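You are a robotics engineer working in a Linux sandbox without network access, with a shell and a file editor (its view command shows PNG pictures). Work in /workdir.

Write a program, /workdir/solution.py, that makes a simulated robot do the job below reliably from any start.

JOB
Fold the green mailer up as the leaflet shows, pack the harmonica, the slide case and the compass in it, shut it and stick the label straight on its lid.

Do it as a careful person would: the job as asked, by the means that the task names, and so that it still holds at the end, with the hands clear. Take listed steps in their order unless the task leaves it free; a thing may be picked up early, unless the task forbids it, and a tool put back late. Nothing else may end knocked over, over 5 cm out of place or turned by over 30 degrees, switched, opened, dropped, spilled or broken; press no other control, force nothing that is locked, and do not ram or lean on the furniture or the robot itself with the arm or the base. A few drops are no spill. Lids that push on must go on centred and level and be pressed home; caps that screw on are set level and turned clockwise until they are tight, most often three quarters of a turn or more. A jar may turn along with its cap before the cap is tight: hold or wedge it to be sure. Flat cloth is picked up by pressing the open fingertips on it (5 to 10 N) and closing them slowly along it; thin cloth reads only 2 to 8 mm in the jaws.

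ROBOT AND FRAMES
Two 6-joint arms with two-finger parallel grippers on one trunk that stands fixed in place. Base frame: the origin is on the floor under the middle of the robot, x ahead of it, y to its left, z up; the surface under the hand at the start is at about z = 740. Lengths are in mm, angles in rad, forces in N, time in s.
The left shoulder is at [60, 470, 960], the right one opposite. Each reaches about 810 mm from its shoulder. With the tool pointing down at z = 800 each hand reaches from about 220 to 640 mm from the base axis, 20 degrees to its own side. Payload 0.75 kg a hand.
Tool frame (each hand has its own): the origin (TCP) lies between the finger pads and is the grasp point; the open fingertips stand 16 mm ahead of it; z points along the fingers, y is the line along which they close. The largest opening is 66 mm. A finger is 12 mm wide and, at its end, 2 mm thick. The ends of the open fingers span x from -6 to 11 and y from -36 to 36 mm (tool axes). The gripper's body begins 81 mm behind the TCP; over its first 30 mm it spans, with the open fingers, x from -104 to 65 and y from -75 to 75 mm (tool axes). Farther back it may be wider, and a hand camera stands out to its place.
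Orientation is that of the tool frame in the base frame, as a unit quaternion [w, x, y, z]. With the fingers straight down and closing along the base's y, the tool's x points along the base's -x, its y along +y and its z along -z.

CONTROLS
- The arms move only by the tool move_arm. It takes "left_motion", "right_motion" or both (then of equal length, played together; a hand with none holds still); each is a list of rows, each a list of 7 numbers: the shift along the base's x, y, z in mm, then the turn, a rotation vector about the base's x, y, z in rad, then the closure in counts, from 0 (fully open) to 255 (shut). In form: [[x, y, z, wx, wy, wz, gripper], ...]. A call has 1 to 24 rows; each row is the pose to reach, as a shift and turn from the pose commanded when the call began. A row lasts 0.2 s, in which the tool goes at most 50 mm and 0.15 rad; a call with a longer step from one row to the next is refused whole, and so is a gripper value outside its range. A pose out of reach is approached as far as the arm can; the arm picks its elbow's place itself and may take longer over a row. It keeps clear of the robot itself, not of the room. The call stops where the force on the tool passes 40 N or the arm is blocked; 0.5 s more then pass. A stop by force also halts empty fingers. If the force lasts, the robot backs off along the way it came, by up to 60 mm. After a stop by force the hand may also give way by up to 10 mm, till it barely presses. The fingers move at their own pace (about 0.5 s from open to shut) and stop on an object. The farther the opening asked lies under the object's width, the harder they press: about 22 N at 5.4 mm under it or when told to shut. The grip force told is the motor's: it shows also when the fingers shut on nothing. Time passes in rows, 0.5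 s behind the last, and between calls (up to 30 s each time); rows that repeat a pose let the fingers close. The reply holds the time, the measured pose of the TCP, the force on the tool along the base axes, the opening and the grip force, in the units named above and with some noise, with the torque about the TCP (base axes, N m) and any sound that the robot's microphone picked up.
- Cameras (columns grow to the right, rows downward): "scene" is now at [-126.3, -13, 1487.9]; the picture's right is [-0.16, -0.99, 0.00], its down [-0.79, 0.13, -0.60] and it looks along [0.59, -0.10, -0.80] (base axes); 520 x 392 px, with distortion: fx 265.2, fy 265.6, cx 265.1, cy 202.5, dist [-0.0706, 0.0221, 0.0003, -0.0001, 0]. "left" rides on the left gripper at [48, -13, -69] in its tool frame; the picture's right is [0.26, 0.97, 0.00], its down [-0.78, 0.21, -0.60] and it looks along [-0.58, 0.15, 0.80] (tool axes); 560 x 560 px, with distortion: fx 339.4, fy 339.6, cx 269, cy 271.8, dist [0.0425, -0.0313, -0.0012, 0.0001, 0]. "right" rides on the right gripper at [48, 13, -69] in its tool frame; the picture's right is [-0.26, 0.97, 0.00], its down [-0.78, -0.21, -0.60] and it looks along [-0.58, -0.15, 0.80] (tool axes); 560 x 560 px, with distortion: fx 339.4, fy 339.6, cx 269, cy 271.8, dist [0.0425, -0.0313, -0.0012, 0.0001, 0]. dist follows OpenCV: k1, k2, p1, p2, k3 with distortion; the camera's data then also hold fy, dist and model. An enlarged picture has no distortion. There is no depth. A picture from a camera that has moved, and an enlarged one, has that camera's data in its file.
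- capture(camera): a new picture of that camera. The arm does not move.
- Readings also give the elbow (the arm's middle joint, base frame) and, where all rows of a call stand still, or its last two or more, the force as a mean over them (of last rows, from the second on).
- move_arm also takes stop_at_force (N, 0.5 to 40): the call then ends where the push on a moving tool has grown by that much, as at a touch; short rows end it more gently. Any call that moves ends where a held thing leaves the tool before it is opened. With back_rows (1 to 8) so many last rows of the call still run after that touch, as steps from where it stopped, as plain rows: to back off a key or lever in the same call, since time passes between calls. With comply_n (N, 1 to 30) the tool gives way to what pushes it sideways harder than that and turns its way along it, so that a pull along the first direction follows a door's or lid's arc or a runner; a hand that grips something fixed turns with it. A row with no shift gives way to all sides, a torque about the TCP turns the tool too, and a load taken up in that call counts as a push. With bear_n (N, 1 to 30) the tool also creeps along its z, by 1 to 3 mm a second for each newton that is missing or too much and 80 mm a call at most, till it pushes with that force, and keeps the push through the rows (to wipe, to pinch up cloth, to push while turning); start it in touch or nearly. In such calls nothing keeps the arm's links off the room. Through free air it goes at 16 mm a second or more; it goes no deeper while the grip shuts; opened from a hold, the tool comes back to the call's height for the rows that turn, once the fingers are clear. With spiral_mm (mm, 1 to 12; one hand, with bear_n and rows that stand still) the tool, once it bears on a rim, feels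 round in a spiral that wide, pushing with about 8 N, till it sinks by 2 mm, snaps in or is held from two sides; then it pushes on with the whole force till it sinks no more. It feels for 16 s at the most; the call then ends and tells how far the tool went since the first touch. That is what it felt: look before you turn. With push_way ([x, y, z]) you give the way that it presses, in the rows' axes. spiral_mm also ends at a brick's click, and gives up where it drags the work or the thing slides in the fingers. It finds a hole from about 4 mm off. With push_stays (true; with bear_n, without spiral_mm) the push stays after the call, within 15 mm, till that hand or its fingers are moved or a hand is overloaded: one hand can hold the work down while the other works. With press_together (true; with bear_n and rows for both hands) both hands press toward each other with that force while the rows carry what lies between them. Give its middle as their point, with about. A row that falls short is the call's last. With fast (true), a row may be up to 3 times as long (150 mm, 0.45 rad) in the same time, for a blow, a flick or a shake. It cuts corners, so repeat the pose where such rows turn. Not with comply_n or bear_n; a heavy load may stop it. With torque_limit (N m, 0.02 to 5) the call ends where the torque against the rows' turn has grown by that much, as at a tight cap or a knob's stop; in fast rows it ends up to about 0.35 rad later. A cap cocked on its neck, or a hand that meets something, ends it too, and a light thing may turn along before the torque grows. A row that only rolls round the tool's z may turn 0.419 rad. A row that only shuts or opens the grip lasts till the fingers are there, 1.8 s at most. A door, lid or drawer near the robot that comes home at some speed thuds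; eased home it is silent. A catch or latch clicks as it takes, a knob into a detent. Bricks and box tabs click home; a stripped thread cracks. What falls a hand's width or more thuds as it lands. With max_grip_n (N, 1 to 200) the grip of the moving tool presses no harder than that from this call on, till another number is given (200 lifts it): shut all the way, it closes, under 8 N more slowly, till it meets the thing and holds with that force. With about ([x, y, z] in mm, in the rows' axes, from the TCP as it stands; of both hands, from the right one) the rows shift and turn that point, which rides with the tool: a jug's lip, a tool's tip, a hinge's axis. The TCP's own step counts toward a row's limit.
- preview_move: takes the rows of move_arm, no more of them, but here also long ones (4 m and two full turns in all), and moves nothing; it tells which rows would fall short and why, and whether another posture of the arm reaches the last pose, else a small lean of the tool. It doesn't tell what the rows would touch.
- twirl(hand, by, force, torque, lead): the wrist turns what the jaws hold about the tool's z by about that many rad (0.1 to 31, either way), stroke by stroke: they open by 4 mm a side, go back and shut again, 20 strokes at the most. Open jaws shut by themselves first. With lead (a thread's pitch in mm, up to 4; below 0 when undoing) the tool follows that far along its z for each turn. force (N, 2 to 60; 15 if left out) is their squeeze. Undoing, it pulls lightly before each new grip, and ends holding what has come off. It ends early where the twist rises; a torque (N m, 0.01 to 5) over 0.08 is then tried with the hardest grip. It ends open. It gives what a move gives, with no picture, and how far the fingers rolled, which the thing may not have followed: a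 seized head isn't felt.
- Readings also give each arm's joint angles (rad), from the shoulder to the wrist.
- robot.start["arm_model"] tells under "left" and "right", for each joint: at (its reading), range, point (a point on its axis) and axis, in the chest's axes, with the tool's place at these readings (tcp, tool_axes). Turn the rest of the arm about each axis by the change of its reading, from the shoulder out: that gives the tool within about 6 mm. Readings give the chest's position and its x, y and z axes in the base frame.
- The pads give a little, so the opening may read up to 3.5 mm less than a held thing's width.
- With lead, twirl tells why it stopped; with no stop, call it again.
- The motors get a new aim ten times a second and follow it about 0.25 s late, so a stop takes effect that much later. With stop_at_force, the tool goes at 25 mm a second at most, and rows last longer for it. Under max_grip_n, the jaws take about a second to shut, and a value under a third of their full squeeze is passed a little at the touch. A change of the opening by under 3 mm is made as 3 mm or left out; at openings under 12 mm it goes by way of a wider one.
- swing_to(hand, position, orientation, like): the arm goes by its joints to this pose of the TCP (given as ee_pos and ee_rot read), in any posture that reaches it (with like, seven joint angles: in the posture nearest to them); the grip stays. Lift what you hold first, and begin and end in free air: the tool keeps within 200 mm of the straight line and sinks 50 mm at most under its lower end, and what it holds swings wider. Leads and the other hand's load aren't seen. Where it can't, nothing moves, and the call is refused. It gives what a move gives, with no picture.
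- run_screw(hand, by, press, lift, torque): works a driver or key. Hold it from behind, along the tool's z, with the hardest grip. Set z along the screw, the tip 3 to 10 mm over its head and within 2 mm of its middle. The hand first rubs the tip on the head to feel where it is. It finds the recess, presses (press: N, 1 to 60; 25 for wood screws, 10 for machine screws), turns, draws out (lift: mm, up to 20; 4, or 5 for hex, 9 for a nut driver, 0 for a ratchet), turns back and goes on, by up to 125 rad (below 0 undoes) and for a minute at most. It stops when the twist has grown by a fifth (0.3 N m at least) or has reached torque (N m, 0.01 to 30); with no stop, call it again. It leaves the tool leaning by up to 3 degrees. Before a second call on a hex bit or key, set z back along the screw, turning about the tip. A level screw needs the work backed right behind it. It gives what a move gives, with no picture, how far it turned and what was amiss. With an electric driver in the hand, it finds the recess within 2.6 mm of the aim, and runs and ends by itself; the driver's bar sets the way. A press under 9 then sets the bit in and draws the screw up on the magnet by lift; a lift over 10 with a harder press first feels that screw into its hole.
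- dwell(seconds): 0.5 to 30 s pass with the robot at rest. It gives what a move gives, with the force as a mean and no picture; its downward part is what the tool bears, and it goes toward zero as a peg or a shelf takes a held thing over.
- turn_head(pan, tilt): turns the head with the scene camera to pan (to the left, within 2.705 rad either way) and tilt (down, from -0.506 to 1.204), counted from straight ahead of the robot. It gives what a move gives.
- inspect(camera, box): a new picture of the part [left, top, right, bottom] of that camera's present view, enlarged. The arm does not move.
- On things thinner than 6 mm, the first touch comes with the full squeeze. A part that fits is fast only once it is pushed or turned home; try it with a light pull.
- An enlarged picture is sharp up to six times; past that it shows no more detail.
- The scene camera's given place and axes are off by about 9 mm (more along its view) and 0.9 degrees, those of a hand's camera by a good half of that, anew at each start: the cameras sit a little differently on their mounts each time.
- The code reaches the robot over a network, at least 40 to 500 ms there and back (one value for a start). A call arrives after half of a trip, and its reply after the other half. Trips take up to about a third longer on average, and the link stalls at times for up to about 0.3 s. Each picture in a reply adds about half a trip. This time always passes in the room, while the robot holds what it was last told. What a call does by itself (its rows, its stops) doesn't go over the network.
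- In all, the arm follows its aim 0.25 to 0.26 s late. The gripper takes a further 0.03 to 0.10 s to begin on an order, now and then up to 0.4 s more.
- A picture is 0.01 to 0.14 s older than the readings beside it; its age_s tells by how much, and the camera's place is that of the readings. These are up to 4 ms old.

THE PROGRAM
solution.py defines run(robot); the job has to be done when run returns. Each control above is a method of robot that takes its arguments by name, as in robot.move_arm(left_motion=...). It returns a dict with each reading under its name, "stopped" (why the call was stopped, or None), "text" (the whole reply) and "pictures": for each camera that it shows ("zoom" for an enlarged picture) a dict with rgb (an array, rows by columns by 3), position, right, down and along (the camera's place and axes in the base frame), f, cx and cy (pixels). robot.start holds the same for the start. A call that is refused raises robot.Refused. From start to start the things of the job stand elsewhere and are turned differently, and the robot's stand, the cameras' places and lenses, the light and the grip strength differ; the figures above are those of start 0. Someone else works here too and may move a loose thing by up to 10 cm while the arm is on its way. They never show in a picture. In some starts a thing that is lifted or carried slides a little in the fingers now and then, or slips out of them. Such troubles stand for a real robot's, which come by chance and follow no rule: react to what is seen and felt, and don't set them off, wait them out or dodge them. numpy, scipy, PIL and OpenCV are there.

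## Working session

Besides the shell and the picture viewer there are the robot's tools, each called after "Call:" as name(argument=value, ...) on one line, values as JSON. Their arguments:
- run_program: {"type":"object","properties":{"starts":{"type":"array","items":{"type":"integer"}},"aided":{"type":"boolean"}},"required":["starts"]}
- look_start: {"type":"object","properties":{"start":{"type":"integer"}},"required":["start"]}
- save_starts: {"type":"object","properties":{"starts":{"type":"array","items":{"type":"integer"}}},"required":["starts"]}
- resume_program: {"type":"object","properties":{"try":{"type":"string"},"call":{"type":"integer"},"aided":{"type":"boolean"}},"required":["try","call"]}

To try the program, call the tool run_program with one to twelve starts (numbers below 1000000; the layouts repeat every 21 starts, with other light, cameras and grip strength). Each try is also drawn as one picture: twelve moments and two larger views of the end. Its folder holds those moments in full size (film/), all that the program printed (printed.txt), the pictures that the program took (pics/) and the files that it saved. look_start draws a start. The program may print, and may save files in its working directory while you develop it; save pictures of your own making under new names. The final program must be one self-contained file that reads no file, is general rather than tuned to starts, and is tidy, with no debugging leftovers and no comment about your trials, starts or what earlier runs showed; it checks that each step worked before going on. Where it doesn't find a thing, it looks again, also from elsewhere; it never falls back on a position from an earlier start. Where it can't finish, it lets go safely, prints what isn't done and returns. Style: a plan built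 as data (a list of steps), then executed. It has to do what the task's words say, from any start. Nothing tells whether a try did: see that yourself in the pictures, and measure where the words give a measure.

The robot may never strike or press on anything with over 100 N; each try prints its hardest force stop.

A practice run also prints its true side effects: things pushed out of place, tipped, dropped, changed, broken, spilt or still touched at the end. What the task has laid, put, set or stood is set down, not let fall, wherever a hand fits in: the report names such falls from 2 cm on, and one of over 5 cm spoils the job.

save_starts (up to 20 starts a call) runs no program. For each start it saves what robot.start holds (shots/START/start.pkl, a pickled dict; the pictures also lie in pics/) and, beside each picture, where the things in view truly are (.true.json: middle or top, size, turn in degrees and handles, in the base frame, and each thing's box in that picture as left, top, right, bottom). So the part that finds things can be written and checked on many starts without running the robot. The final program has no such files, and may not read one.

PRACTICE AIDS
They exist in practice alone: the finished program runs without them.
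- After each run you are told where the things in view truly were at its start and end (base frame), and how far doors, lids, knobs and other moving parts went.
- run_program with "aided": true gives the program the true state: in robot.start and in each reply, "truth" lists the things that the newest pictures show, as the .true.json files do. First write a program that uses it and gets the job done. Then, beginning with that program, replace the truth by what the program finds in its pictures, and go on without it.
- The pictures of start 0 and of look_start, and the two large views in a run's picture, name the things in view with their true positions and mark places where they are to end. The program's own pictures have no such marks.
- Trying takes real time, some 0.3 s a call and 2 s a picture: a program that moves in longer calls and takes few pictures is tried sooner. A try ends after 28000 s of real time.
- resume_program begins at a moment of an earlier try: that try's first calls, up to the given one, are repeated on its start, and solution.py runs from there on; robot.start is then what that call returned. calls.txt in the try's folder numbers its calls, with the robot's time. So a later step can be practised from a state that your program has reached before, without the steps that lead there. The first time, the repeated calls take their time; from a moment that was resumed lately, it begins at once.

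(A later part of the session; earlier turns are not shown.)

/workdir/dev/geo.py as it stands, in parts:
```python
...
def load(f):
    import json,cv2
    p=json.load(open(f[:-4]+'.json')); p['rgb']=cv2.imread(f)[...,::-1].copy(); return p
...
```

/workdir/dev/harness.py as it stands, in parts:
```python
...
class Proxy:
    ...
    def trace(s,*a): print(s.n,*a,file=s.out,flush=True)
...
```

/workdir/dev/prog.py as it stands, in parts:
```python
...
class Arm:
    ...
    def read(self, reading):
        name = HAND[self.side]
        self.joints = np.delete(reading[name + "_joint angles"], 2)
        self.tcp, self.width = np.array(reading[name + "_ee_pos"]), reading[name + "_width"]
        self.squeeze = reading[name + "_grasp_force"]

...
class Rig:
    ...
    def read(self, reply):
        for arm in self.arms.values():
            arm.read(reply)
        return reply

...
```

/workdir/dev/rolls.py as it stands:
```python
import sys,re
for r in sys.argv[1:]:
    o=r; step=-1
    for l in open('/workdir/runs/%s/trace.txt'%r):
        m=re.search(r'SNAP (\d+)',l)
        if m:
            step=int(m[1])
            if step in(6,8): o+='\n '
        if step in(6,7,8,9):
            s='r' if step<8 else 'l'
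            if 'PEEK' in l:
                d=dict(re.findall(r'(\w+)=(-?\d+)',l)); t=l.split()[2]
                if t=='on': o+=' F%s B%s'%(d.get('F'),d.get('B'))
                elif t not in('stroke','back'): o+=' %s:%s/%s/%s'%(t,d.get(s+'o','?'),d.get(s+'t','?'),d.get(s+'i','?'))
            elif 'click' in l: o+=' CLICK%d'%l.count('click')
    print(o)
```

Call:
run_program(starts=[1,3,7,8,9,10], aided=true)

```text
start 1: the program ran to its end; ended at 852 s after 464 calls; force stops 1, the hardest at 40 N; side effects: none; picture: runs/100_start1/film.png
truly, at the start (base frame, mm): green mailer middle [341.0, -29.0, 741.0], turned -77.0 degrees; harmonica middle [454.0, -462.0, 757.0], turned -168.0 degrees; green mailer inside top [345.0, -28.0, 743.0], turned -77.0 degrees; slide case middle [447.0, -291.0, 756.0], turned -167.0 degrees; compass middle [421.0, -381.0, 756.0], turned 169.0 degrees; label middle [363.0, 381.0, 815.0], turned -98.0 degrees; green mailer back wall middle [424.0, -9.0, 741.0], turned to -0.0 degrees (shut 90.0, open 0.0); green mailer left outer wall middle [311.0, 95.0, 741.0], turned to -0.0 degrees (shut 90.0, open 0.0); green mailer left back ear middle [395.0, 107.0, 741.0], turned to 0.0 degrees (shut 90.0, open 0.0); green mailer front wall middle [258.0, -48.0, 741.0], turned to 0.0 degrees (shut 90.0, open 0.0); green mailer left wall top middle [304.0, 127.0, 741.0], turned to 0.0 degrees (shut 90.0, open 0.0); green mailer left front ear middle [231.0, 68.0, 741.0], turned to -0.0 degrees (shut 90.0, open 0.0); green mailer lid middle [506.0, 11.0, 741.0], turned to -0.0 degrees (shut 90.0, open 0.0); green mailer left inner wall middle [297.0, 158.0, 741.0], turned to 0.0 degrees (shut 90.0, open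 0.0); green mailer right outer wall middle [371.0, -153.0, 741.0], turned to -0.0 degrees (shut 90.0, open 0.0); green mailer left lid wing middle [482.0, 116.0, 741.0], turned to 0.0 degrees (shut 90.0, open 0.0)
truly, at the end (base frame, mm): green mailer middle [382.0, 24.0, 741.0], turned -85.0 degrees; harmonica middle [454.0, -462.0, 757.0], turned -168.0 degrees; green mailer inside top [386.0, 24.0, 743.0], turned -85.0 degrees; slide case middle [447.0, -291.0, 756.0], turned -167.0 degrees; compass middle [421.0, -381.0, 756.0], turned 169.0 degrees; label middle [363.0, 381.0, 815.0], turned -98.0 degrees; label feeder middle [407.0, 375.0, 777.0], turned -98.0 degrees; keepsake board middle [441.0, -378.0, 744.0], turned -171.0 degrees; green mailer left inner wall middle [366.0, 215.0, 742.0], turned to -0.1 degrees (shut 90.0, open 0.0); green mailer left lid wing middle [451.0, 139.0, 853.0], turned to -1.4 degrees (shut 90.0, open 0.0); green mailer left wall top middle [368.0, 183.0, 742.0], turned to 0.1 degrees (shut 90.0, open 0.0); green mailer left front ear middle [339.0, 120.0, 771.0], turned to 80.1 degrees (shut 90.0, open 0.0); green mailer left outer wall middle [371.0, 151.0, 742.0], turned to 0.4 degrees (shut 90.0, open 0.0); green mailer right wall top middle [392.0, -101.0, 796.0], turned to 35.0 degrees (shut 90.0, open 0.0); green mailer left back ear middle [410.0, 120.0, 773.0], turned to 93.9 degrees (shut 90.0, open 0.0); green mailer right inner wall middle [390.0, -72.0, 803.0], turned to 76.2 degrees (shut 90.0, open 0.0)
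truly, parts that move: green mailer back wall turns from 90 (shut) to 0 (open) degrees: -0 at the start, -0 to 138.6 on the way, 80.7 at the end; green mailer left outer wall turns from 90 (shut) to 0 (open) degrees: -0 at the start, -0 to 1.1 on the way, 0.4 at the end; green mailer left back ear turns from 90 (shut) to 0 (open) degrees: 0 at the start, -1.2 to 156.8 on the way, 93.9 at the end; green mailer front wall turns from 90 (shut) to 0 (open) degrees: 0 at the start, 0 to 142.1 on the way, 84.8 at the end; green mailer left wall top turns from 90 (shut) to 0 (open) degrees: 0 at the start, 0 to 0.1 on the way, 0.1 at the end; green mailer left front ear turns from 90 (shut) to 0 (open) degrees: -0 at the start, -15.9 to 152.4 on the way, 80.1 at the end; green mailer lid turns from 90 (shut) to 0 (open) degrees: -0 at the start, -2.9 to 0.1 on the way, -2.9 at the end; green mailer left inner wall turns from 90 (shut) to 0 (open) degrees: 0 at the start, -0.1 to 0 on the way, -0.1 at the end
Trouble while trying to raise the front wall: the front wall did not come up
119 raise_front:1339>nip_front:1328 stopped in row 12 (right hand): the force on the tool passed its limit at 40 N (the readings are from after the stop)
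Trouble while trying to raise the front wall: stopped in row 12 (right hand): the force on the tool passed its limit at 40 N (the readings are from after the stop); the commanded pose is now the measured one
Trouble while trying to lock the right side wall: the side wall's tabs did not take
Trouble while trying to lock the right side wall: the side wall's tabs did not take
Trouble while trying to lock the right side wall: the side wall's tabs did not take
FAILED 7 lock the right side wall @293 382,21,-85.4 d[-0.3  0.1 -0.4] F=85/? B=77/? lfe=78/80 lbe=94/93 rfe=89/? rbe=91/? ro=61/? rr=108/35+76

start 3: the program ran to its end; ended at 1587 s after 775 calls; force stops 0; side effects: none; picture: runs/100_start3/film.png
truly, at the start (base frame, mm): green mailer middle [341.0, -36.0, 741.0], turned -76.0 degrees; harmonica middle [459.0, -432.0, 757.0], turned 110.0 degrees; green mailer inside top [345.0, -35.0, 743.0], turned -76.0 degrees; slide case middle [628.0, -401.0, 756.0], turned 111.0 degrees; compass middle [535.0, -388.0, 756.0], turned 87.0 degrees; label middle [419.0, 265.0, 815.0], turned -90.0 degrees; green mailer right inner wall middle [388.0, -222.0, 741.0], turned to 0.0 degrees (shut 90.0, open 0.0); green mailer right wall top middle [380.0, -191.0, 741.0], turned to 0.0 degrees (shut 90.0, open 0.0); keepsake board middle [541.0, -407.0, 744.0], turned 107.0 degrees; green mailer right outer wall middle [372.0, -160.0, 741.0], turned to -0.0 degrees (shut 90.0, open 0.0); green mailer right front ear middle [288.0, -173.0, 741.0], turned to -0.0 degrees (shut 90.0, open 0.0); green mailer front wall middle [258.0, -57.0, 741.0], turned to 0.0 degrees (shut 90.0, open 0.0); green mailer left front ear middle [230.0, 59.0, 741.0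], turned to -0.0 degrees (shut 90.0, open 0.0); green mailer left outer wall middle [310.0, 87.0, 741.0], turned to -0.0 degrees (shut 90.0, open 0.0); green mailer left wall top middle [302.0, 119.0, 741.0], turned to 0.0 degrees (shut 90.0, open 0.0); green mailer right back ear middle [452.0, -132.0, 741.0], turned to 0.0 degrees (shut 90.0, open 0.0)
truly, at the end (base frame, mm): green mailer middle [457.0, -106.0, 741.0], turned -91.0 degrees; harmonica middle [474.0, -115.0, 752.0], turned -94.0 degrees; green mailer inside top [461.0, -106.0, 743.0], turned -91.0 degrees; slide case middle [434.0, -70.0, 751.0], turned 86.0 degrees; compass middle [426.0, -140.0, 751.0], turned 116.0 degrees; label middle [419.0, 265.0, 815.0], turned -90.0 degrees; label feeder middle [464.0, 265.0, 777.0], turned -90.0 degrees; green mailer right lid wing middle [455.0, -193.0, 821.0], turned to 91.1 degrees (shut 90.0, open 0.0); green mailer right wall top middle [455.0, -201.0, 800.0], turned to 87.8 degrees (shut 90.0, open 0.0); green mailer right front ear middle [424.0, -201.0, 769.0], turned to 89.5 degrees (shut 90.0, open 0.0); green mailer right outer wall middle [455.0, -204.0, 771.0], turned to 89.5 degrees (shut 90.0, open 0.0); green mailer tuck flap middle [406.0, -105.0, 865.0], turned to 58.4 degrees (shut 90.0, open 0.0); keepsake board middle [541.0, -407.0, 744.0], turned 107.0 degrees; green mailer right inner wall middle [455.0, -197.0, 771.0], turned to 91.5 degrees (shut 90.0, open 0.0); green mailer right back ear middle [486.0, -202.0, 769.0], turned to 89.5 degrees (shut 90.0, open 0.0); green mailer lid middle [471.0, -106.0, 836.0], turned to 47.7 degrees (shut 90.0, open 0.0)
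truly, parts that move: green mailer right inner wall turns from 90 (shut) to 0 (open) degrees: 0 at the start, -0.4 to 108.1 on the way, 91.5 at the end; green mailer right wall top turns from 90 (shut) to 0 (open) degrees: 0 at the start, -1.4 to 99.2 on the way, 87.8 at the end; green mailer right outer wall turns from 90 (shut) to 0 (open) degrees: -0 at the start, -0 to 104.1 on the way, 89.5 at the end; green mailer right front ear turns from 90 (shut) to 0 (open) degrees: -0 at the start, -13.9 to 145.5 on the way, 89.5 at the end; green mailer front wall turns from 90 (shut) to 0 (open) degrees: 0 at the start, 0 to 141.5 on the way, 90.5 at the end; green mailer left front ear turns from 90 (shut) to 0 (open) degrees: -0 at the start, -13.9 to 153 on the way, 89.5 at the end; green mailer left outer wall turns from 90 (shut) to 0 (open) degrees: -0 at the start, -0 to 91 on the way, 89.6 at the end; green mailer left wall top turns from 90 (shut) to 0 (open) degrees: 0 at the start, 0 to 96.5 on the way, 78.2 at the end
Trouble while trying to raise the right side wall: the side wall's edge did not come up
Trouble while trying to raise the right side wall: the side wall's edge did not come up
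Trouble while trying to shut the lid: the lid does not stay shut
Trouble while trying to shut the lid: the mailer was moved
Trouble while trying to shut the lid: the mailer was moved
FAILED 16 shut the lid @739 463,-104,-91.2 d[-2.   0.8 -0.5] F=55/? B=88/? L=50/47 T=58/58 lfe=90/? lbe=90/? lo=90/? lr=180/-1+-1 lw=92/? rfe=91/89 rbe=91/89 ro=90/89 rr=180/87+91 rw=92/91

start 7: the program ran to its end; ended at 852 s after 532 calls; force stops 0; side effects: none; picture: runs/100_start7/film.png
truly, at the start (base frame, mm): green mailer middle [357.0, -20.0, 741.0], turned -119.0 degrees; harmonica middle [600.0, -446.0, 757.0], turned -82.0 degrees; green mailer inside top [360.0, -22.0, 743.0], turned -119.0 degrees; slide case middle [429.0, -440.0, 756.0], turned -81.0 degrees; compass middle [517.0, -473.0, 756.0], turned -105.0 degrees; label middle [359.0, 285.0, 815.0], turned -89.0 degrees; green mailer front wall middle [282.0, 21.0, 741.0], turned to 0.0 degrees (shut 90.0, open 0.0); green mailer right front ear middle [225.0, -85.0, 741.0], turned to -0.0 degrees (shut 90.0, open 0.0); green mailer right outer wall middle [295.0, -132.0, 741.0], turned to -0.0 degrees (shut 90.0, open 0.0); green mailer right wall top middle [280.0, -160.0, 741.0], turned to 0.0 degrees (shut 90.0, open 0.0); green mailer back wall middle [432.0, -61.0, 741.0], turned to -0.0 degrees (shut 90.0, open 0.0); green mailer left front ear middle [340.0, 125.0, 741.0], turned to -0.0 degrees (shut 90.0, open 0.0); green mailer right back ear middle [373.0, -166.0, 741.0], turned to 0.0 degrees (shut 90.0, open 0.0); green mailer right inner wall middle [265.0, -188.0, 741.0], turned to 0.0 degrees (shut 90.0, open 0.0); green mailer left outer wall middle [418.0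, 92.0, 741.0], turned to -0.0 degrees (shut 90.0, open 0.0); green mailer left wall top middle [434.0, 120.0, 741.0], turned to 0.0 degrees (shut 90.0, open 0.0)
truly, at the end (base frame, mm): green mailer middle [392.0, -48.0, 741.0], turned -94.0 degrees; harmonica middle [600.0, -446.0, 757.0], turned -82.0 degrees; green mailer inside top [396.0, -48.0, 743.0], turned -94.0 degrees; slide case middle [429.0, -440.0, 756.0], turned -81.0 degrees; compass middle [517.0, -473.0, 756.0], turned -105.0 degrees; label middle [359.0, 285.0, 815.0], turned -89.0 degrees; label feeder middle [404.0, 286.0, 777.0], turned -89.0 degrees; green mailer right wall top middle [383.0, -173.0, 796.0], turned to 35.2 degrees (shut 90.0, open 0.0); keepsake board middle [515.0, -453.0, 744.0], turned -85.0 degrees; green mailer right lid wing middle [466.0, -161.0, 852.0], turned to 4.4 degrees (shut 90.0, open 0.0); green mailer right inner wall middle [385.0, -145.0, 803.0], turned to 76.4 degrees (shut 90.0, open 0.0); green mailer right outer wall middle [384.0, -160.0, 767.0], turned to 60.9 degrees (shut 90.0, open 0.0); green mailer right front ear middle [351.0, -141.0, 771.0], turned to 87.5 degrees (shut 90.0, open 0.0); green mailer left inner wall middle [404.0, 144.0, 743.0], turned to -0.1 degrees (shut 90.0, open 0.0); green mailer left wall top middle [402.0, 112.0, 742.0], turned to 0.1 degrees (shut 90.0, open 0.0); green mailer tuck flap middle [498.0, -54.0, 928.0], turned to -0.0 degrees (shut 90.0, open 0.0)
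truly, parts that move: green mailer front wall turns from 90 (shut) to 0 (open) degrees: 0 at the start, 0 to 141.3 on the way, 84.5 at the end; green mailer right front ear turns from 90 (shut) to 0 (open) degrees: -0 at the start, -13.5 to 147.8 on the way, 87.5 at the end; green mailer right outer wall turns from 90 (shut) to 0 (open) degrees: -0 at the start, -0 to 104.7 on the way, 60.9 at the end; green mailer right wall top turns from 90 (shut) to 0 (open) degrees: 0 at the start, 0 to 62.5 on the way, 35.2 at the end; green mailer back wall turns from 90 (shut) to 0 (open) degrees: -0 at the start, -0 to 137.9 on the way, 79.6 at the end; green mailer left front ear turns from 90 (shut) to 0 (open) degrees: -0 at the start, -13.5 to 154.5 on the way, 79.8 at the end; green mailer right back ear turns from 90 (shut) to 0 (open) degrees: 0 at the start, -5.3 to 148.3 on the way, 88.6 at the end; green mailer right inner wall turns from 90 (shut) to 0 (open) degrees: 0 at the start, 0 to 136.7 on the way, 76.4 at the end
Trouble while trying to lock the right side wall: the side wall's tabs did not take
Trouble while trying to lock the right side wall: the side wall's tabs did not take
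Trouble while trying to lock the right side wall: the side wall's tabs did not take
FAILED 7 lock the right side wall @361 395,-49,-94.0 d[-0.3  0.3  0.1] F=85/? B=74/? lfe=78/? lbe=87/? rfe=89/87 rbe=89/88 ro=60/60 rr=108/35+76 rw=0/4

start 8: the program ran to its end; ended at 829 s after 506 calls; force stops 0; side effects: ml box left side is still touched; ml box left roll is still touched; ml box left inner is still touched; picture: runs/100_start8/film.png
truly, at the start (base frame, mm): green mailer middle [281.0, -88.0, 741.0], turned -72.0 degrees; harmonica middle [530.0, -332.0, 757.0], turned -2.0 degrees; green mailer inside top [285.0, -86.0, 743.0], turned -72.0 degrees; slide case middle [495.0, -499.0, 756.0], turned -1.0 degrees; compass middle [542.0, -418.0, 756.0], turned -25.0 degrees; label middle [357.0, 317.0, 815.0], turned -99.0 degrees; green mailer back wall middle [362.0, -61.0, 741.0], turned to -0.0 degrees (shut 90.0, open 0.0); green mailer left outer wall middle [241.0, 34.0, 741.0], turned to -0.0 degrees (shut 90.0, open 0.0); green mailer left back ear middle [324.0, 52.0, 741.0], turned to 0.0 degrees (shut 90.0, open 0.0); green mailer left wall top middle [231.0, 64.0, 741.0], turned to 0.0 degrees (shut 90.0, open 0.0); green mailer front wall middle [200.0, -114.0, 741.0], turned to 0.0 degrees (shut 90.0, open 0.0); green mailer left inner wall middle [222.0, 95.0, 741.0], turned to 0.0 degrees (shut 90.0, open 0.0); green mailer right inner wall middle [340.0, -270.0, 741.0], turned to 0.0 degrees (shut 90.0, open 0.0); green mailer lid middle [442.0, -35.0, 741.0], turned to -0.0 degrees (shut 90.0, open 0.0); green mailer left lid wing middle [409.0, 68.0, 741.0], turned to 0.0 degrees (shut 90.0, open 0.0); green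 mailer right wall top middle [330.0, -240.0, 741.0], turned to 0.0 degrees (shut 90.0, open 0.0)
truly, at the end (base frame, mm): green mailer middle [308.0, 425.0, 881.0], turned 39.0 degrees; harmonica middle [530.0, -332.0, 757.0], turned -2.0 degrees; green mailer inside top [304.0, 427.0, 880.0], turned 39.0 degrees; slide case middle [495.0, -499.0, 756.0], turned -1.0 degrees; compass middle [542.0, -418.0, 756.0], turned -25.0 degrees; label middle [357.0, 317.0, 815.0], turned -99.0 degrees; green mailer left inner wall middle [279.0, 430.0, 1036.0], turned to 107.9 degrees (shut 90.0, open 0.0); green mailer left outer wall middle [285.0, 407.0, 1005.0], turned to 0.9 degrees (shut 90.0, open 0.0); green mailer left wall top middle [278.0, 402.0, 1036.0], turned to -2.1 degrees (shut 90.0, open 0.0); green mailer left front ear middle [321.0, 438.0, 984.0], turned to 87.7 degrees (shut 90.0, open 0.0); green mailer left back ear middle [258.0, 440.0, 971.0], turned to 91.8 degrees (shut 90.0, open 0.0); green mailer left lid wing middle [226.0, 522.0, 992.0], turned to 0.1 degrees (shut 90.0, open 0.0); green mailer front wall middle [363.0, 453.0, 896.0], turned to 90.5 degrees (shut 90.0, open 0.0); green mailer back wall middle [251.0, 455.0, 875.0], turned to 88.3 degrees (shut 90.0, open 0.0); green mailer lid middle [247.0, 538.0, 887.0], turned to -0.8 degrees (shut 90.0, open 0.0); green mailer right inner wall middle [325.0, 468.0, 797.0], turned to 85.0 degrees (shut 90.0, open 0.0)
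truly, parts that move: green mailer back wall turns from 90 (shut) to 0 (open) degrees: -0 at the start, -0 to 138 on the way, 88.3 at the end; green mailer left outer wall turns from 90 (shut) to 0 (open) degrees: -0 at the start, -0 to 90.6 on the way, 0.9 at the end; green mailer left back ear turns from 90 (shut) to 0 (open) degrees: 0 at the start, -1.2 to 152.3 on the way, 91.8 at the end; green mailer left wall top turns from 90 (shut) to 0 (open) degrees: 0 at the start, -6.1 to 96.1 on the way, -2.1 at the end; green mailer front wall turns from 90 (shut) to 0 (open) degrees: 0 at the start, 0 to 140.8 on the way, 90.5 at the end; green mailer left inner wall turns from 90 (shut) to 0 (open) degrees: 0 at the start, -0.1 to 127 on the way, 107.9 at the end; green mailer right inner wall turns from 90 (shut) to 0 (open) degrees: 0 at the start, 0 to 107.6 on the way, 85 at the end; green mailer lid turns from 90 (shut) to 0 (open) degrees: -0 at the start, -0.9 to -0 on the way, -0.8 at the end
Trouble while trying to lock the left side wall: the side wall's tabs did not take
Trouble while trying to lock the left side wall: the box must be [left, top, right, bottom]
Trouble while letting go: the box must be [left, top, right, bottom]
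Trouble while trying to lock the left side wall: the box must be [left, top, right, bottom]
Trouble while letting go: the box must be [left, top, right, bottom]
FAILED 9 lock the left side wall @411 367,-80,-92.1 d[ 2.8 -1.5 -0.7] TILT1 F=90/91 B=90/90 lfe=85/? lbe=88/? lo=49/? lr=97/-1+-1 rfe=93/89 rbe=91/89 ro=90/89 rr=180/89+90

start 9: the program ran to its end; ended at 1190 s after 640 calls; force stops 0; side effects: none; picture: runs/100_start9/film.png
truly, at the start (base frame, mm): green mailer middle [320.0, -61.0, 741.0], turned -89.0 degrees; harmonica middle [543.0, -371.0, 757.0], turned -60.0 degrees; green mailer inside top [324.0, -61.0, 743.0], turned -89.0 degrees; slide case middle [383.0, -432.0, 756.0], turned -59.0 degrees; compass middle [477.0, -428.0, 756.0], turned -83.0 degrees; label middle [396.0, 296.0, 815.0], turned -65.0 degrees; keepsake board middle [468.0, -410.0, 744.0], turned -63.0 degrees; green mailer left outer wall middle [318.0, 66.0, 741.0], turned to -0.0 degrees (shut 90.0, open 0.0); green mailer left back ear middle [402.0, 60.0, 741.0], turned to 0.0 degrees (shut 90.0, open 0.0); green mailer left wall top middle [317.0, 98.0, 741.0], turned to 0.0 degrees (shut 90.0, open 0.0); green mailer back wall middle [406.0, -60.0, 741.0], turned to -0.0 degrees (shut 90.0, open 0.0); green mailer right inner wall middle [323.0, -253.0, 741.0], turned to 0.0 degrees (shut 90.0, open 0.0); green mailer left inner wall middle [316.0, 130.0, 741.0], turned to 0.0 degrees (shut 90.0, open 0.0); green mailer left front ear middle [234.0, 57.0, 741.0], turned to -0.0 degrees (shut 90.0, open 0.0); green mailer left lid wing middle [488.0, 50.0, 741.0], turned to 0.0 degrees (shut 90.0, open 0.0); green mailer front wall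 middle [235.0, -63.0, 741.0], turned to 0.0 degrees (shut 90.0, open 0.0)
truly, at the end (base frame, mm): green mailer middle [392.0, -109.0, 741.0], turned -87.0 degrees; harmonica middle [427.0, -114.0, 752.0], turned -88.0 degrees; green mailer inside top [396.0, -109.0, 743.0], turned -87.0 degrees; slide case middle [374.0, -77.0, 751.0], turned 92.0 degrees; compass middle [385.0, -143.0, 751.0], turned -20.0 degrees; label middle [396.0, 296.0, 815.0], turned -65.0 degrees; label feeder middle [437.0, 315.0, 777.0], turned -65.0 degrees; green mailer right lid wing middle [432.0, -193.0, 855.0], turned to 92.6 degrees (shut 90.0, open 0.0); keepsake board middle [468.0, -410.0, 744.0], turned -63.0 degrees; green mailer right wall top middle [396.0, -204.0, 799.0], turned to 91.2 degrees (shut 90.0, open 0.0); green mailer right front ear middle [365.0, -206.0, 769.0], turned to 89.5 degrees (shut 90.0, open 0.0); green mailer right outer wall middle [397.0, -207.0, 771.0], turned to 89.5 degrees (shut 90.0, open 0.0); green mailer right inner wall middle [396.0, -200.0, 771.0], turned to 88.1 degrees (shut 90.0, open 0.0); green mailer right back ear middle [428.0, -202.0, 769.0], turned to 89.5 degrees (shut 90.0, open 0.0); green mailer tuck flap middle [449.0, -106.0, 935.0], turned to -0.0 degrees (shut 90.0, open 0.0); green mailer lid middle [448.0, -106.0, 854.0], turned to 0.1 degrees (shut 90.0, open 0.0)
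truly, parts that move: green mailer left outer wall turns from 90 (shut) to 0 (open) degrees: -0 at the start, -0 to 90.5 on the way, 89.6 at the end; green mailer left back ear turns from 90 (shut) to 0 (open) degrees: 0 at the start, -1.2 to 154.1 on the way, 89.5 at the end; green mailer left wall top turns from 90 (shut) to 0 (open) degrees: 0 at the start, 0 to 80.1 on the way, 78.9 at the end; green mailer back wall turns from 90 (shut) to 0 (open) degrees: -0 at the start, -0 to 137.9 on the way, 89.8 at the end; green mailer right inner wall turns from 90 (shut) to 0 (open) degrees: 0 at the start, 0 to 110.5 on the way, 88.1 at the end; green mailer left inner wall turns from 90 (shut) to 0 (open) degrees: 0 at the start, 0 to 109.7 on the way, 100.3 at the end; green mailer left front ear turns from 90 (shut) to 0 (open) degrees: -0 at the start, -13.5 to 148.8 on the way, 89.5 at the end; green mailer left lid wing turns from 90 (shut) to 0 (open) degrees: 0 at the start, -1.9 to 158.9 on the way, 94.9 at the end
Trouble while trying to pack the compass: the compass is not in the mailer
Trouble while trying to pack the compass: the compass is not to be found
Trouble while trying to pack the compass: the compass is not to be found
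FAILED 14 pack the compass @563 399,-110,-87.2 d[ 1.4 -0.6 -0. ] F=90/? B=89/? lfe=90/? lbe=90/? lo=90/? lr=180/-1+-1 lw=95/? rfe=89/89 rbe=92/89 ro=90/89 rr=180/91+88 rw=93/92

start 10: the program ran to its end; ended at 811 s after 488 calls; force stops 0; side effects: none; picture: runs/100_start10/film.png
truly, at the start (base frame, mm): green mailer middle [373.0, 12.0, 741.0], turned -66.0 degrees; harmonica middle [580.0, -503.0, 757.0], turned -156.0 degrees; green mailer inside top [376.0, 14.0, 743.0], turned -66.0 degrees; slide case middle [539.0, -336.0, 756.0], turned -155.0 degrees; compass middle [531.0, -430.0, 756.0], turned -179.0 degrees; label middle [452.0, 373.0, 815.0], turned -104.0 degrees; green mailer left outer wall middle [320.0, 128.0, 741.0], turned to -0.0 degrees (shut 90.0, open 0.0); green mailer front wall middle [295.0, -23.0, 741.0], turned to 0.0 degrees (shut 90.0, open 0.0); green mailer back wall middle [451.0, 47.0, 741.0], turned to -0.0 degrees (shut 90.0, open 0.0); green mailer left front ear middle [247.0, 86.0, 741.0], turned to -0.0 degrees (shut 90.0, open 0.0); green mailer left back ear middle [400.0, 156.0, 741.0], turned to 0.0 degrees (shut 90.0, open 0.0); green mailer left wall top middle [307.0, 158.0, 741.0], turned to 0.0 degrees (shut 90.0, open 0.0); green mailer left inner wall middle [294.0, 187.0, 741.0], turned to 0.0 degrees (shut 90.0, open 0.0); green mailer right outer wall middle [425.0, -104.0, 741.0], turned to -0.0 degrees (shut 90.0, open 0.0); green mailer lid middle [527.0, 82.0, 741.0], turned to -0.0 degrees (shut 90.0, open 0.0); green mailer right front ear middle [345.0, -132.0, 741.0], turned to -0.0 degrees (shut 90.0, open 0.0)
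truly, at the end (base frame, mm): green mailer middle [380.0, -3.0, 741.0], turned -95.0 degrees; harmonica middle [580.0, -503.0, 757.0], turned -156.0 degrees; green mailer inside top [384.0, -3.0, 743.0], turned -95.0 degrees; slide case middle [539.0, -336.0, 756.0], turned -155.0 degrees; compass middle [531.0, -430.0, 756.0], turned -179.0 degrees; label middle [452.0, 373.0, 815.0], turned -104.0 degrees; label feeder middle [496.0, 362.0, 777.0], turned -104.0 degrees; keepsake board middle [550.0, -423.0, 744.0], turned -159.0 degrees; green mailer left inner wall middle [397.0, 188.0, 743.0], turned to -0.1 degrees (shut 90.0, open 0.0); green mailer right wall top middle [368.0, -128.0, 796.0], turned to 42.9 degrees (shut 90.0, open 0.0); green mailer right lid wing middle [446.0, -118.0, 854.0], turned to -1.2 degrees (shut 90.0, open 0.0); green mailer left wall top middle [394.0, 156.0, 742.0], turned to 0.1 degrees (shut 90.0, open 0.0); green mailer right inner wall middle [371.0, -99.0, 804.0], turned to 66.6 degrees (shut 90.0, open 0.0); green mailer left lid wing middle [465.0, 98.0, 854.0], turned to -0.6 degrees (shut 90.0, open 0.0); green mailer right outer wall middle [369.0, -115.0, 767.0], turned to 61.1 degrees (shut 90.0, open 0.0); green mailer left front ear middle [353.0, 102.0, 772.0], turned to 72.8 degrees (shut 90.0, open 0.0)
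truly, parts that move: green mailer left outer wall turns from 90 (shut) to 0 (open) degrees: -0 at the start, -0 to 1.1 on the way, 1 at the end; green mailer front wall turns from 90 (shut) to 0 (open) degrees: 0 at the start, 0 to 139.2 on the way, 83.2 at the end; green mailer back wall turns from 90 (shut) to 0 (open) degrees: -0 at the start, -0 to 137.9 on the way, 80.4 at the end; green mailer left front ear turns from 90 (shut) to 0 (open) degrees: -0 at the start, -9.2 to 150.8 on the way, 72.8 at the end; green mailer left back ear turns from 90 (shut) to 0 (open) degrees: 0 at the start, -1.2 to 149 on the way, 84.4 at the end; green mailer left wall top turns from 90 (shut) to 0 (open) degrees: 0 at the start, 0 to 0.1 on the way, 0.1 at the end; green mailer left inner wall turns from 90 (shut) to 0 (open) degrees: 0 at the start, -0.1 to 0 on the way, -0.1 at the end; green mailer right outer wall turns from 90 (shut) to 0 (open) degrees: -0 at the start, -0 to 105 on the way, 61.1 at the end
Trouble while trying to lock the right side wall: the side wall's tabs did not take
Trouble while trying to lock the right side wall: the side wall's tabs did not take
Trouble while trying to lock the right side wall: the side wall's tabs did not take
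FAILED 7 lock the right side wall @318 374,-1,-94.9 d[ 0.3 -0.1 -0.2] F=83/? B=79/? lfe=72/72 lbe=84/? rfe=88/? rbe=91/? ro=61/61 rr=111/42+66
```

```bash
cd /workdir; python3 dev/rolls.py $(cd runs; ls -d 100_*)
```

```text
100_start1
  90:90/7/18 creased:100/16/22 F86 B92 up:85/10/23 50:87/19/55 level:87/18/115 32:90/20/135 shut:90/57/122 5:90/58/120 -2:90/60/119 -8:90/61/118 -14:90/61/118 F85 B91 up:61/34/75 50:87/34/75 level:76/30/91 32:88/44/111 shut:90/58/121 5:90/59/120 -2:90/60/118 -8:90/61/118 -14:90/62/117 F85 B92 up:61/35/75 50:85/31/74 level:80/35/91 32:87/23/122 shut:90/58/121 5:90/59/120 -2:90/60/118 -8:90/61/118 -14:90/61/118
100_start10
  90:89/6/11 creased:102/9/10 F90 B87 up:90/14/18 50:90/48/24 level:89/71/45 32:89/73/80 shut:90/69/110 5:90/69/110 -2:90/72/107 -8:90/74/105 -14:90/75/104 F85 B91 up:61/42/64 50:88/42/64 level:76/39/82 32:87/60/94 shut:90/69/110 5:90/69/110 -2:90/70/109 -8:90/72/107 -14:90/73/106 F86 B92 up:60/42/65 50:87/41/65 level:77/37/85 32:87/60/95 shut:90/68/111 5:90/68/111 -2:90/70/110 -8:90/71/108 -14:90/72/107
100_start3
  90:88/4/15 creased:101/11/19 F86 B91 up:90/9/22 50:90/37/34 level:89/80/33 32:90/99/51 shut:89/76/94 5:89/72/99 -2:90/72/108 -8:90/78/101 CLICK2 -14:90/79/100
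  90:?/13/6 creased:90/86/6 up:67/66/5 50:71/87/8 level:76/75/38 32:91/6/110 shut:90/60/119 5:90/61/118 -2:90/68/111 -8:90/74/105 CLICK2 -14:90/79/100
100_start7
  90:90/7/13 creased:102/12/13 F88 B92 up:85/10/19 50:87/20/52 level:88/19/111 32:90/19/136 shut:90/56/122 5:90/58/120 -2:90/60/119 -8:90/60/118 -14:90/61/118 F84 B92 up:62/33/74 50:87/31/73 level:81/29/97 32:88/20/125 shut:90/57/121 5:90/58/120 -2:90/60/119 -8:90/61/118 -14:90/61/118 F85 B91 up:60/34/76 50:88/32/75 level:80/37/89 32:88/41/113 shut:90/57/121 5:90/58/121 -2:90/60/118 -8:90/61/117 -14:90/62/117
100_start8
  90:90/4/14 creased:101/10/16 F86 B90 up:90/10/23 50:90/42/30 level:90/85/28 32:90/99/51 shut:89/72/107 5:89/72/107 CLICK2 -2:90/79/100
  90:90/7/12 creased:90/86/13 up:65/65/12 50:70/83/15 level:75/66/48 32:89/-4/121 shut:90/52/124 5:90/57/122 -2:90/60/118 -8:90/61/118 -14:90/62/117 up:60/29/81 50:85/23/72 level:59/27/90 32:76/?/119 shut:74/?/118 5:74/?/118 -2:75/4/114 -8:78/7/110 -14:80/7/109
100_start9
  90:89/14/7 creased:100/27/9 F86 B91 up:90/22/12 50:90/54/17 level:90/97/15 32:90/98/52 shut:90/69/110 5:90/69/110 -2:90/73/106 -8:90/79/101 CLICK2 -14:90/80/100
  90:?/8/16 creased:90/69/20 up:70/57/14 50:75/75/18 level:77/70/44 32:88/76/77 shut:90/70/109 5:90/70/109 -2:90/76/103 CLICK2 -8:90/80/100
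```

```bash
cd /workdir
cat > /tmp/e.py <<'E'
import sys,pickle,re
import numpy as np
for r in sys.argv[1:]:
    L={e['n']:e for e in pickle.load(open('/workdir/runs/%s/log.pkl'%r,'rb'))}; txt=open('/workdir/runs/%s/trace.txt'%r).read()
    seg=txt[txt.index('END 6 '):txt.index('END 7 ')]; print(r); seen=set()
    for n,tag in re.findall(r'(\d+) PEEK (\S+)',seg):
        if tag in seen or tag not in('on','up','50','level','32'): continue
        seen.add(tag); T=L[int(n)]['T']; o=' %-5s'%tag
        for k in ('right front ear','right back ear','left front ear','left back ear'):
            t=T.get(k); o+=' | %s %s z%s'%((int(t['now']),t['tilt'],int(t['foot_top_z'][1])-740)) if t and t['n']==int(n) else ' | -        '
        o+='  rim %s box tilt %s'%(T['right wall top']['now'] if T['right wall top']['n']==int(n) else '?',T['green mailer']['tilt'])
        print(o)
print(T['right front ear'])
E
python3 /tmp/e.py 098_start1 100_start1 100_start7 100_start10 098_start0 098_start2 098_start6 100_start9
```

```text
098_start1Traceback (most recent call last):
  File "/tmp/e.py", line 10, in <module>
    t=T.get(k); o+=' | %s %s z%s'%((int(t['now']),t['tilt'],int(t['foot_top_z'][1])-740)) if t and t['n']==int(n) else ' | -        '
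                                                  ~^^^^^^^^
KeyError: 'tilt'
```

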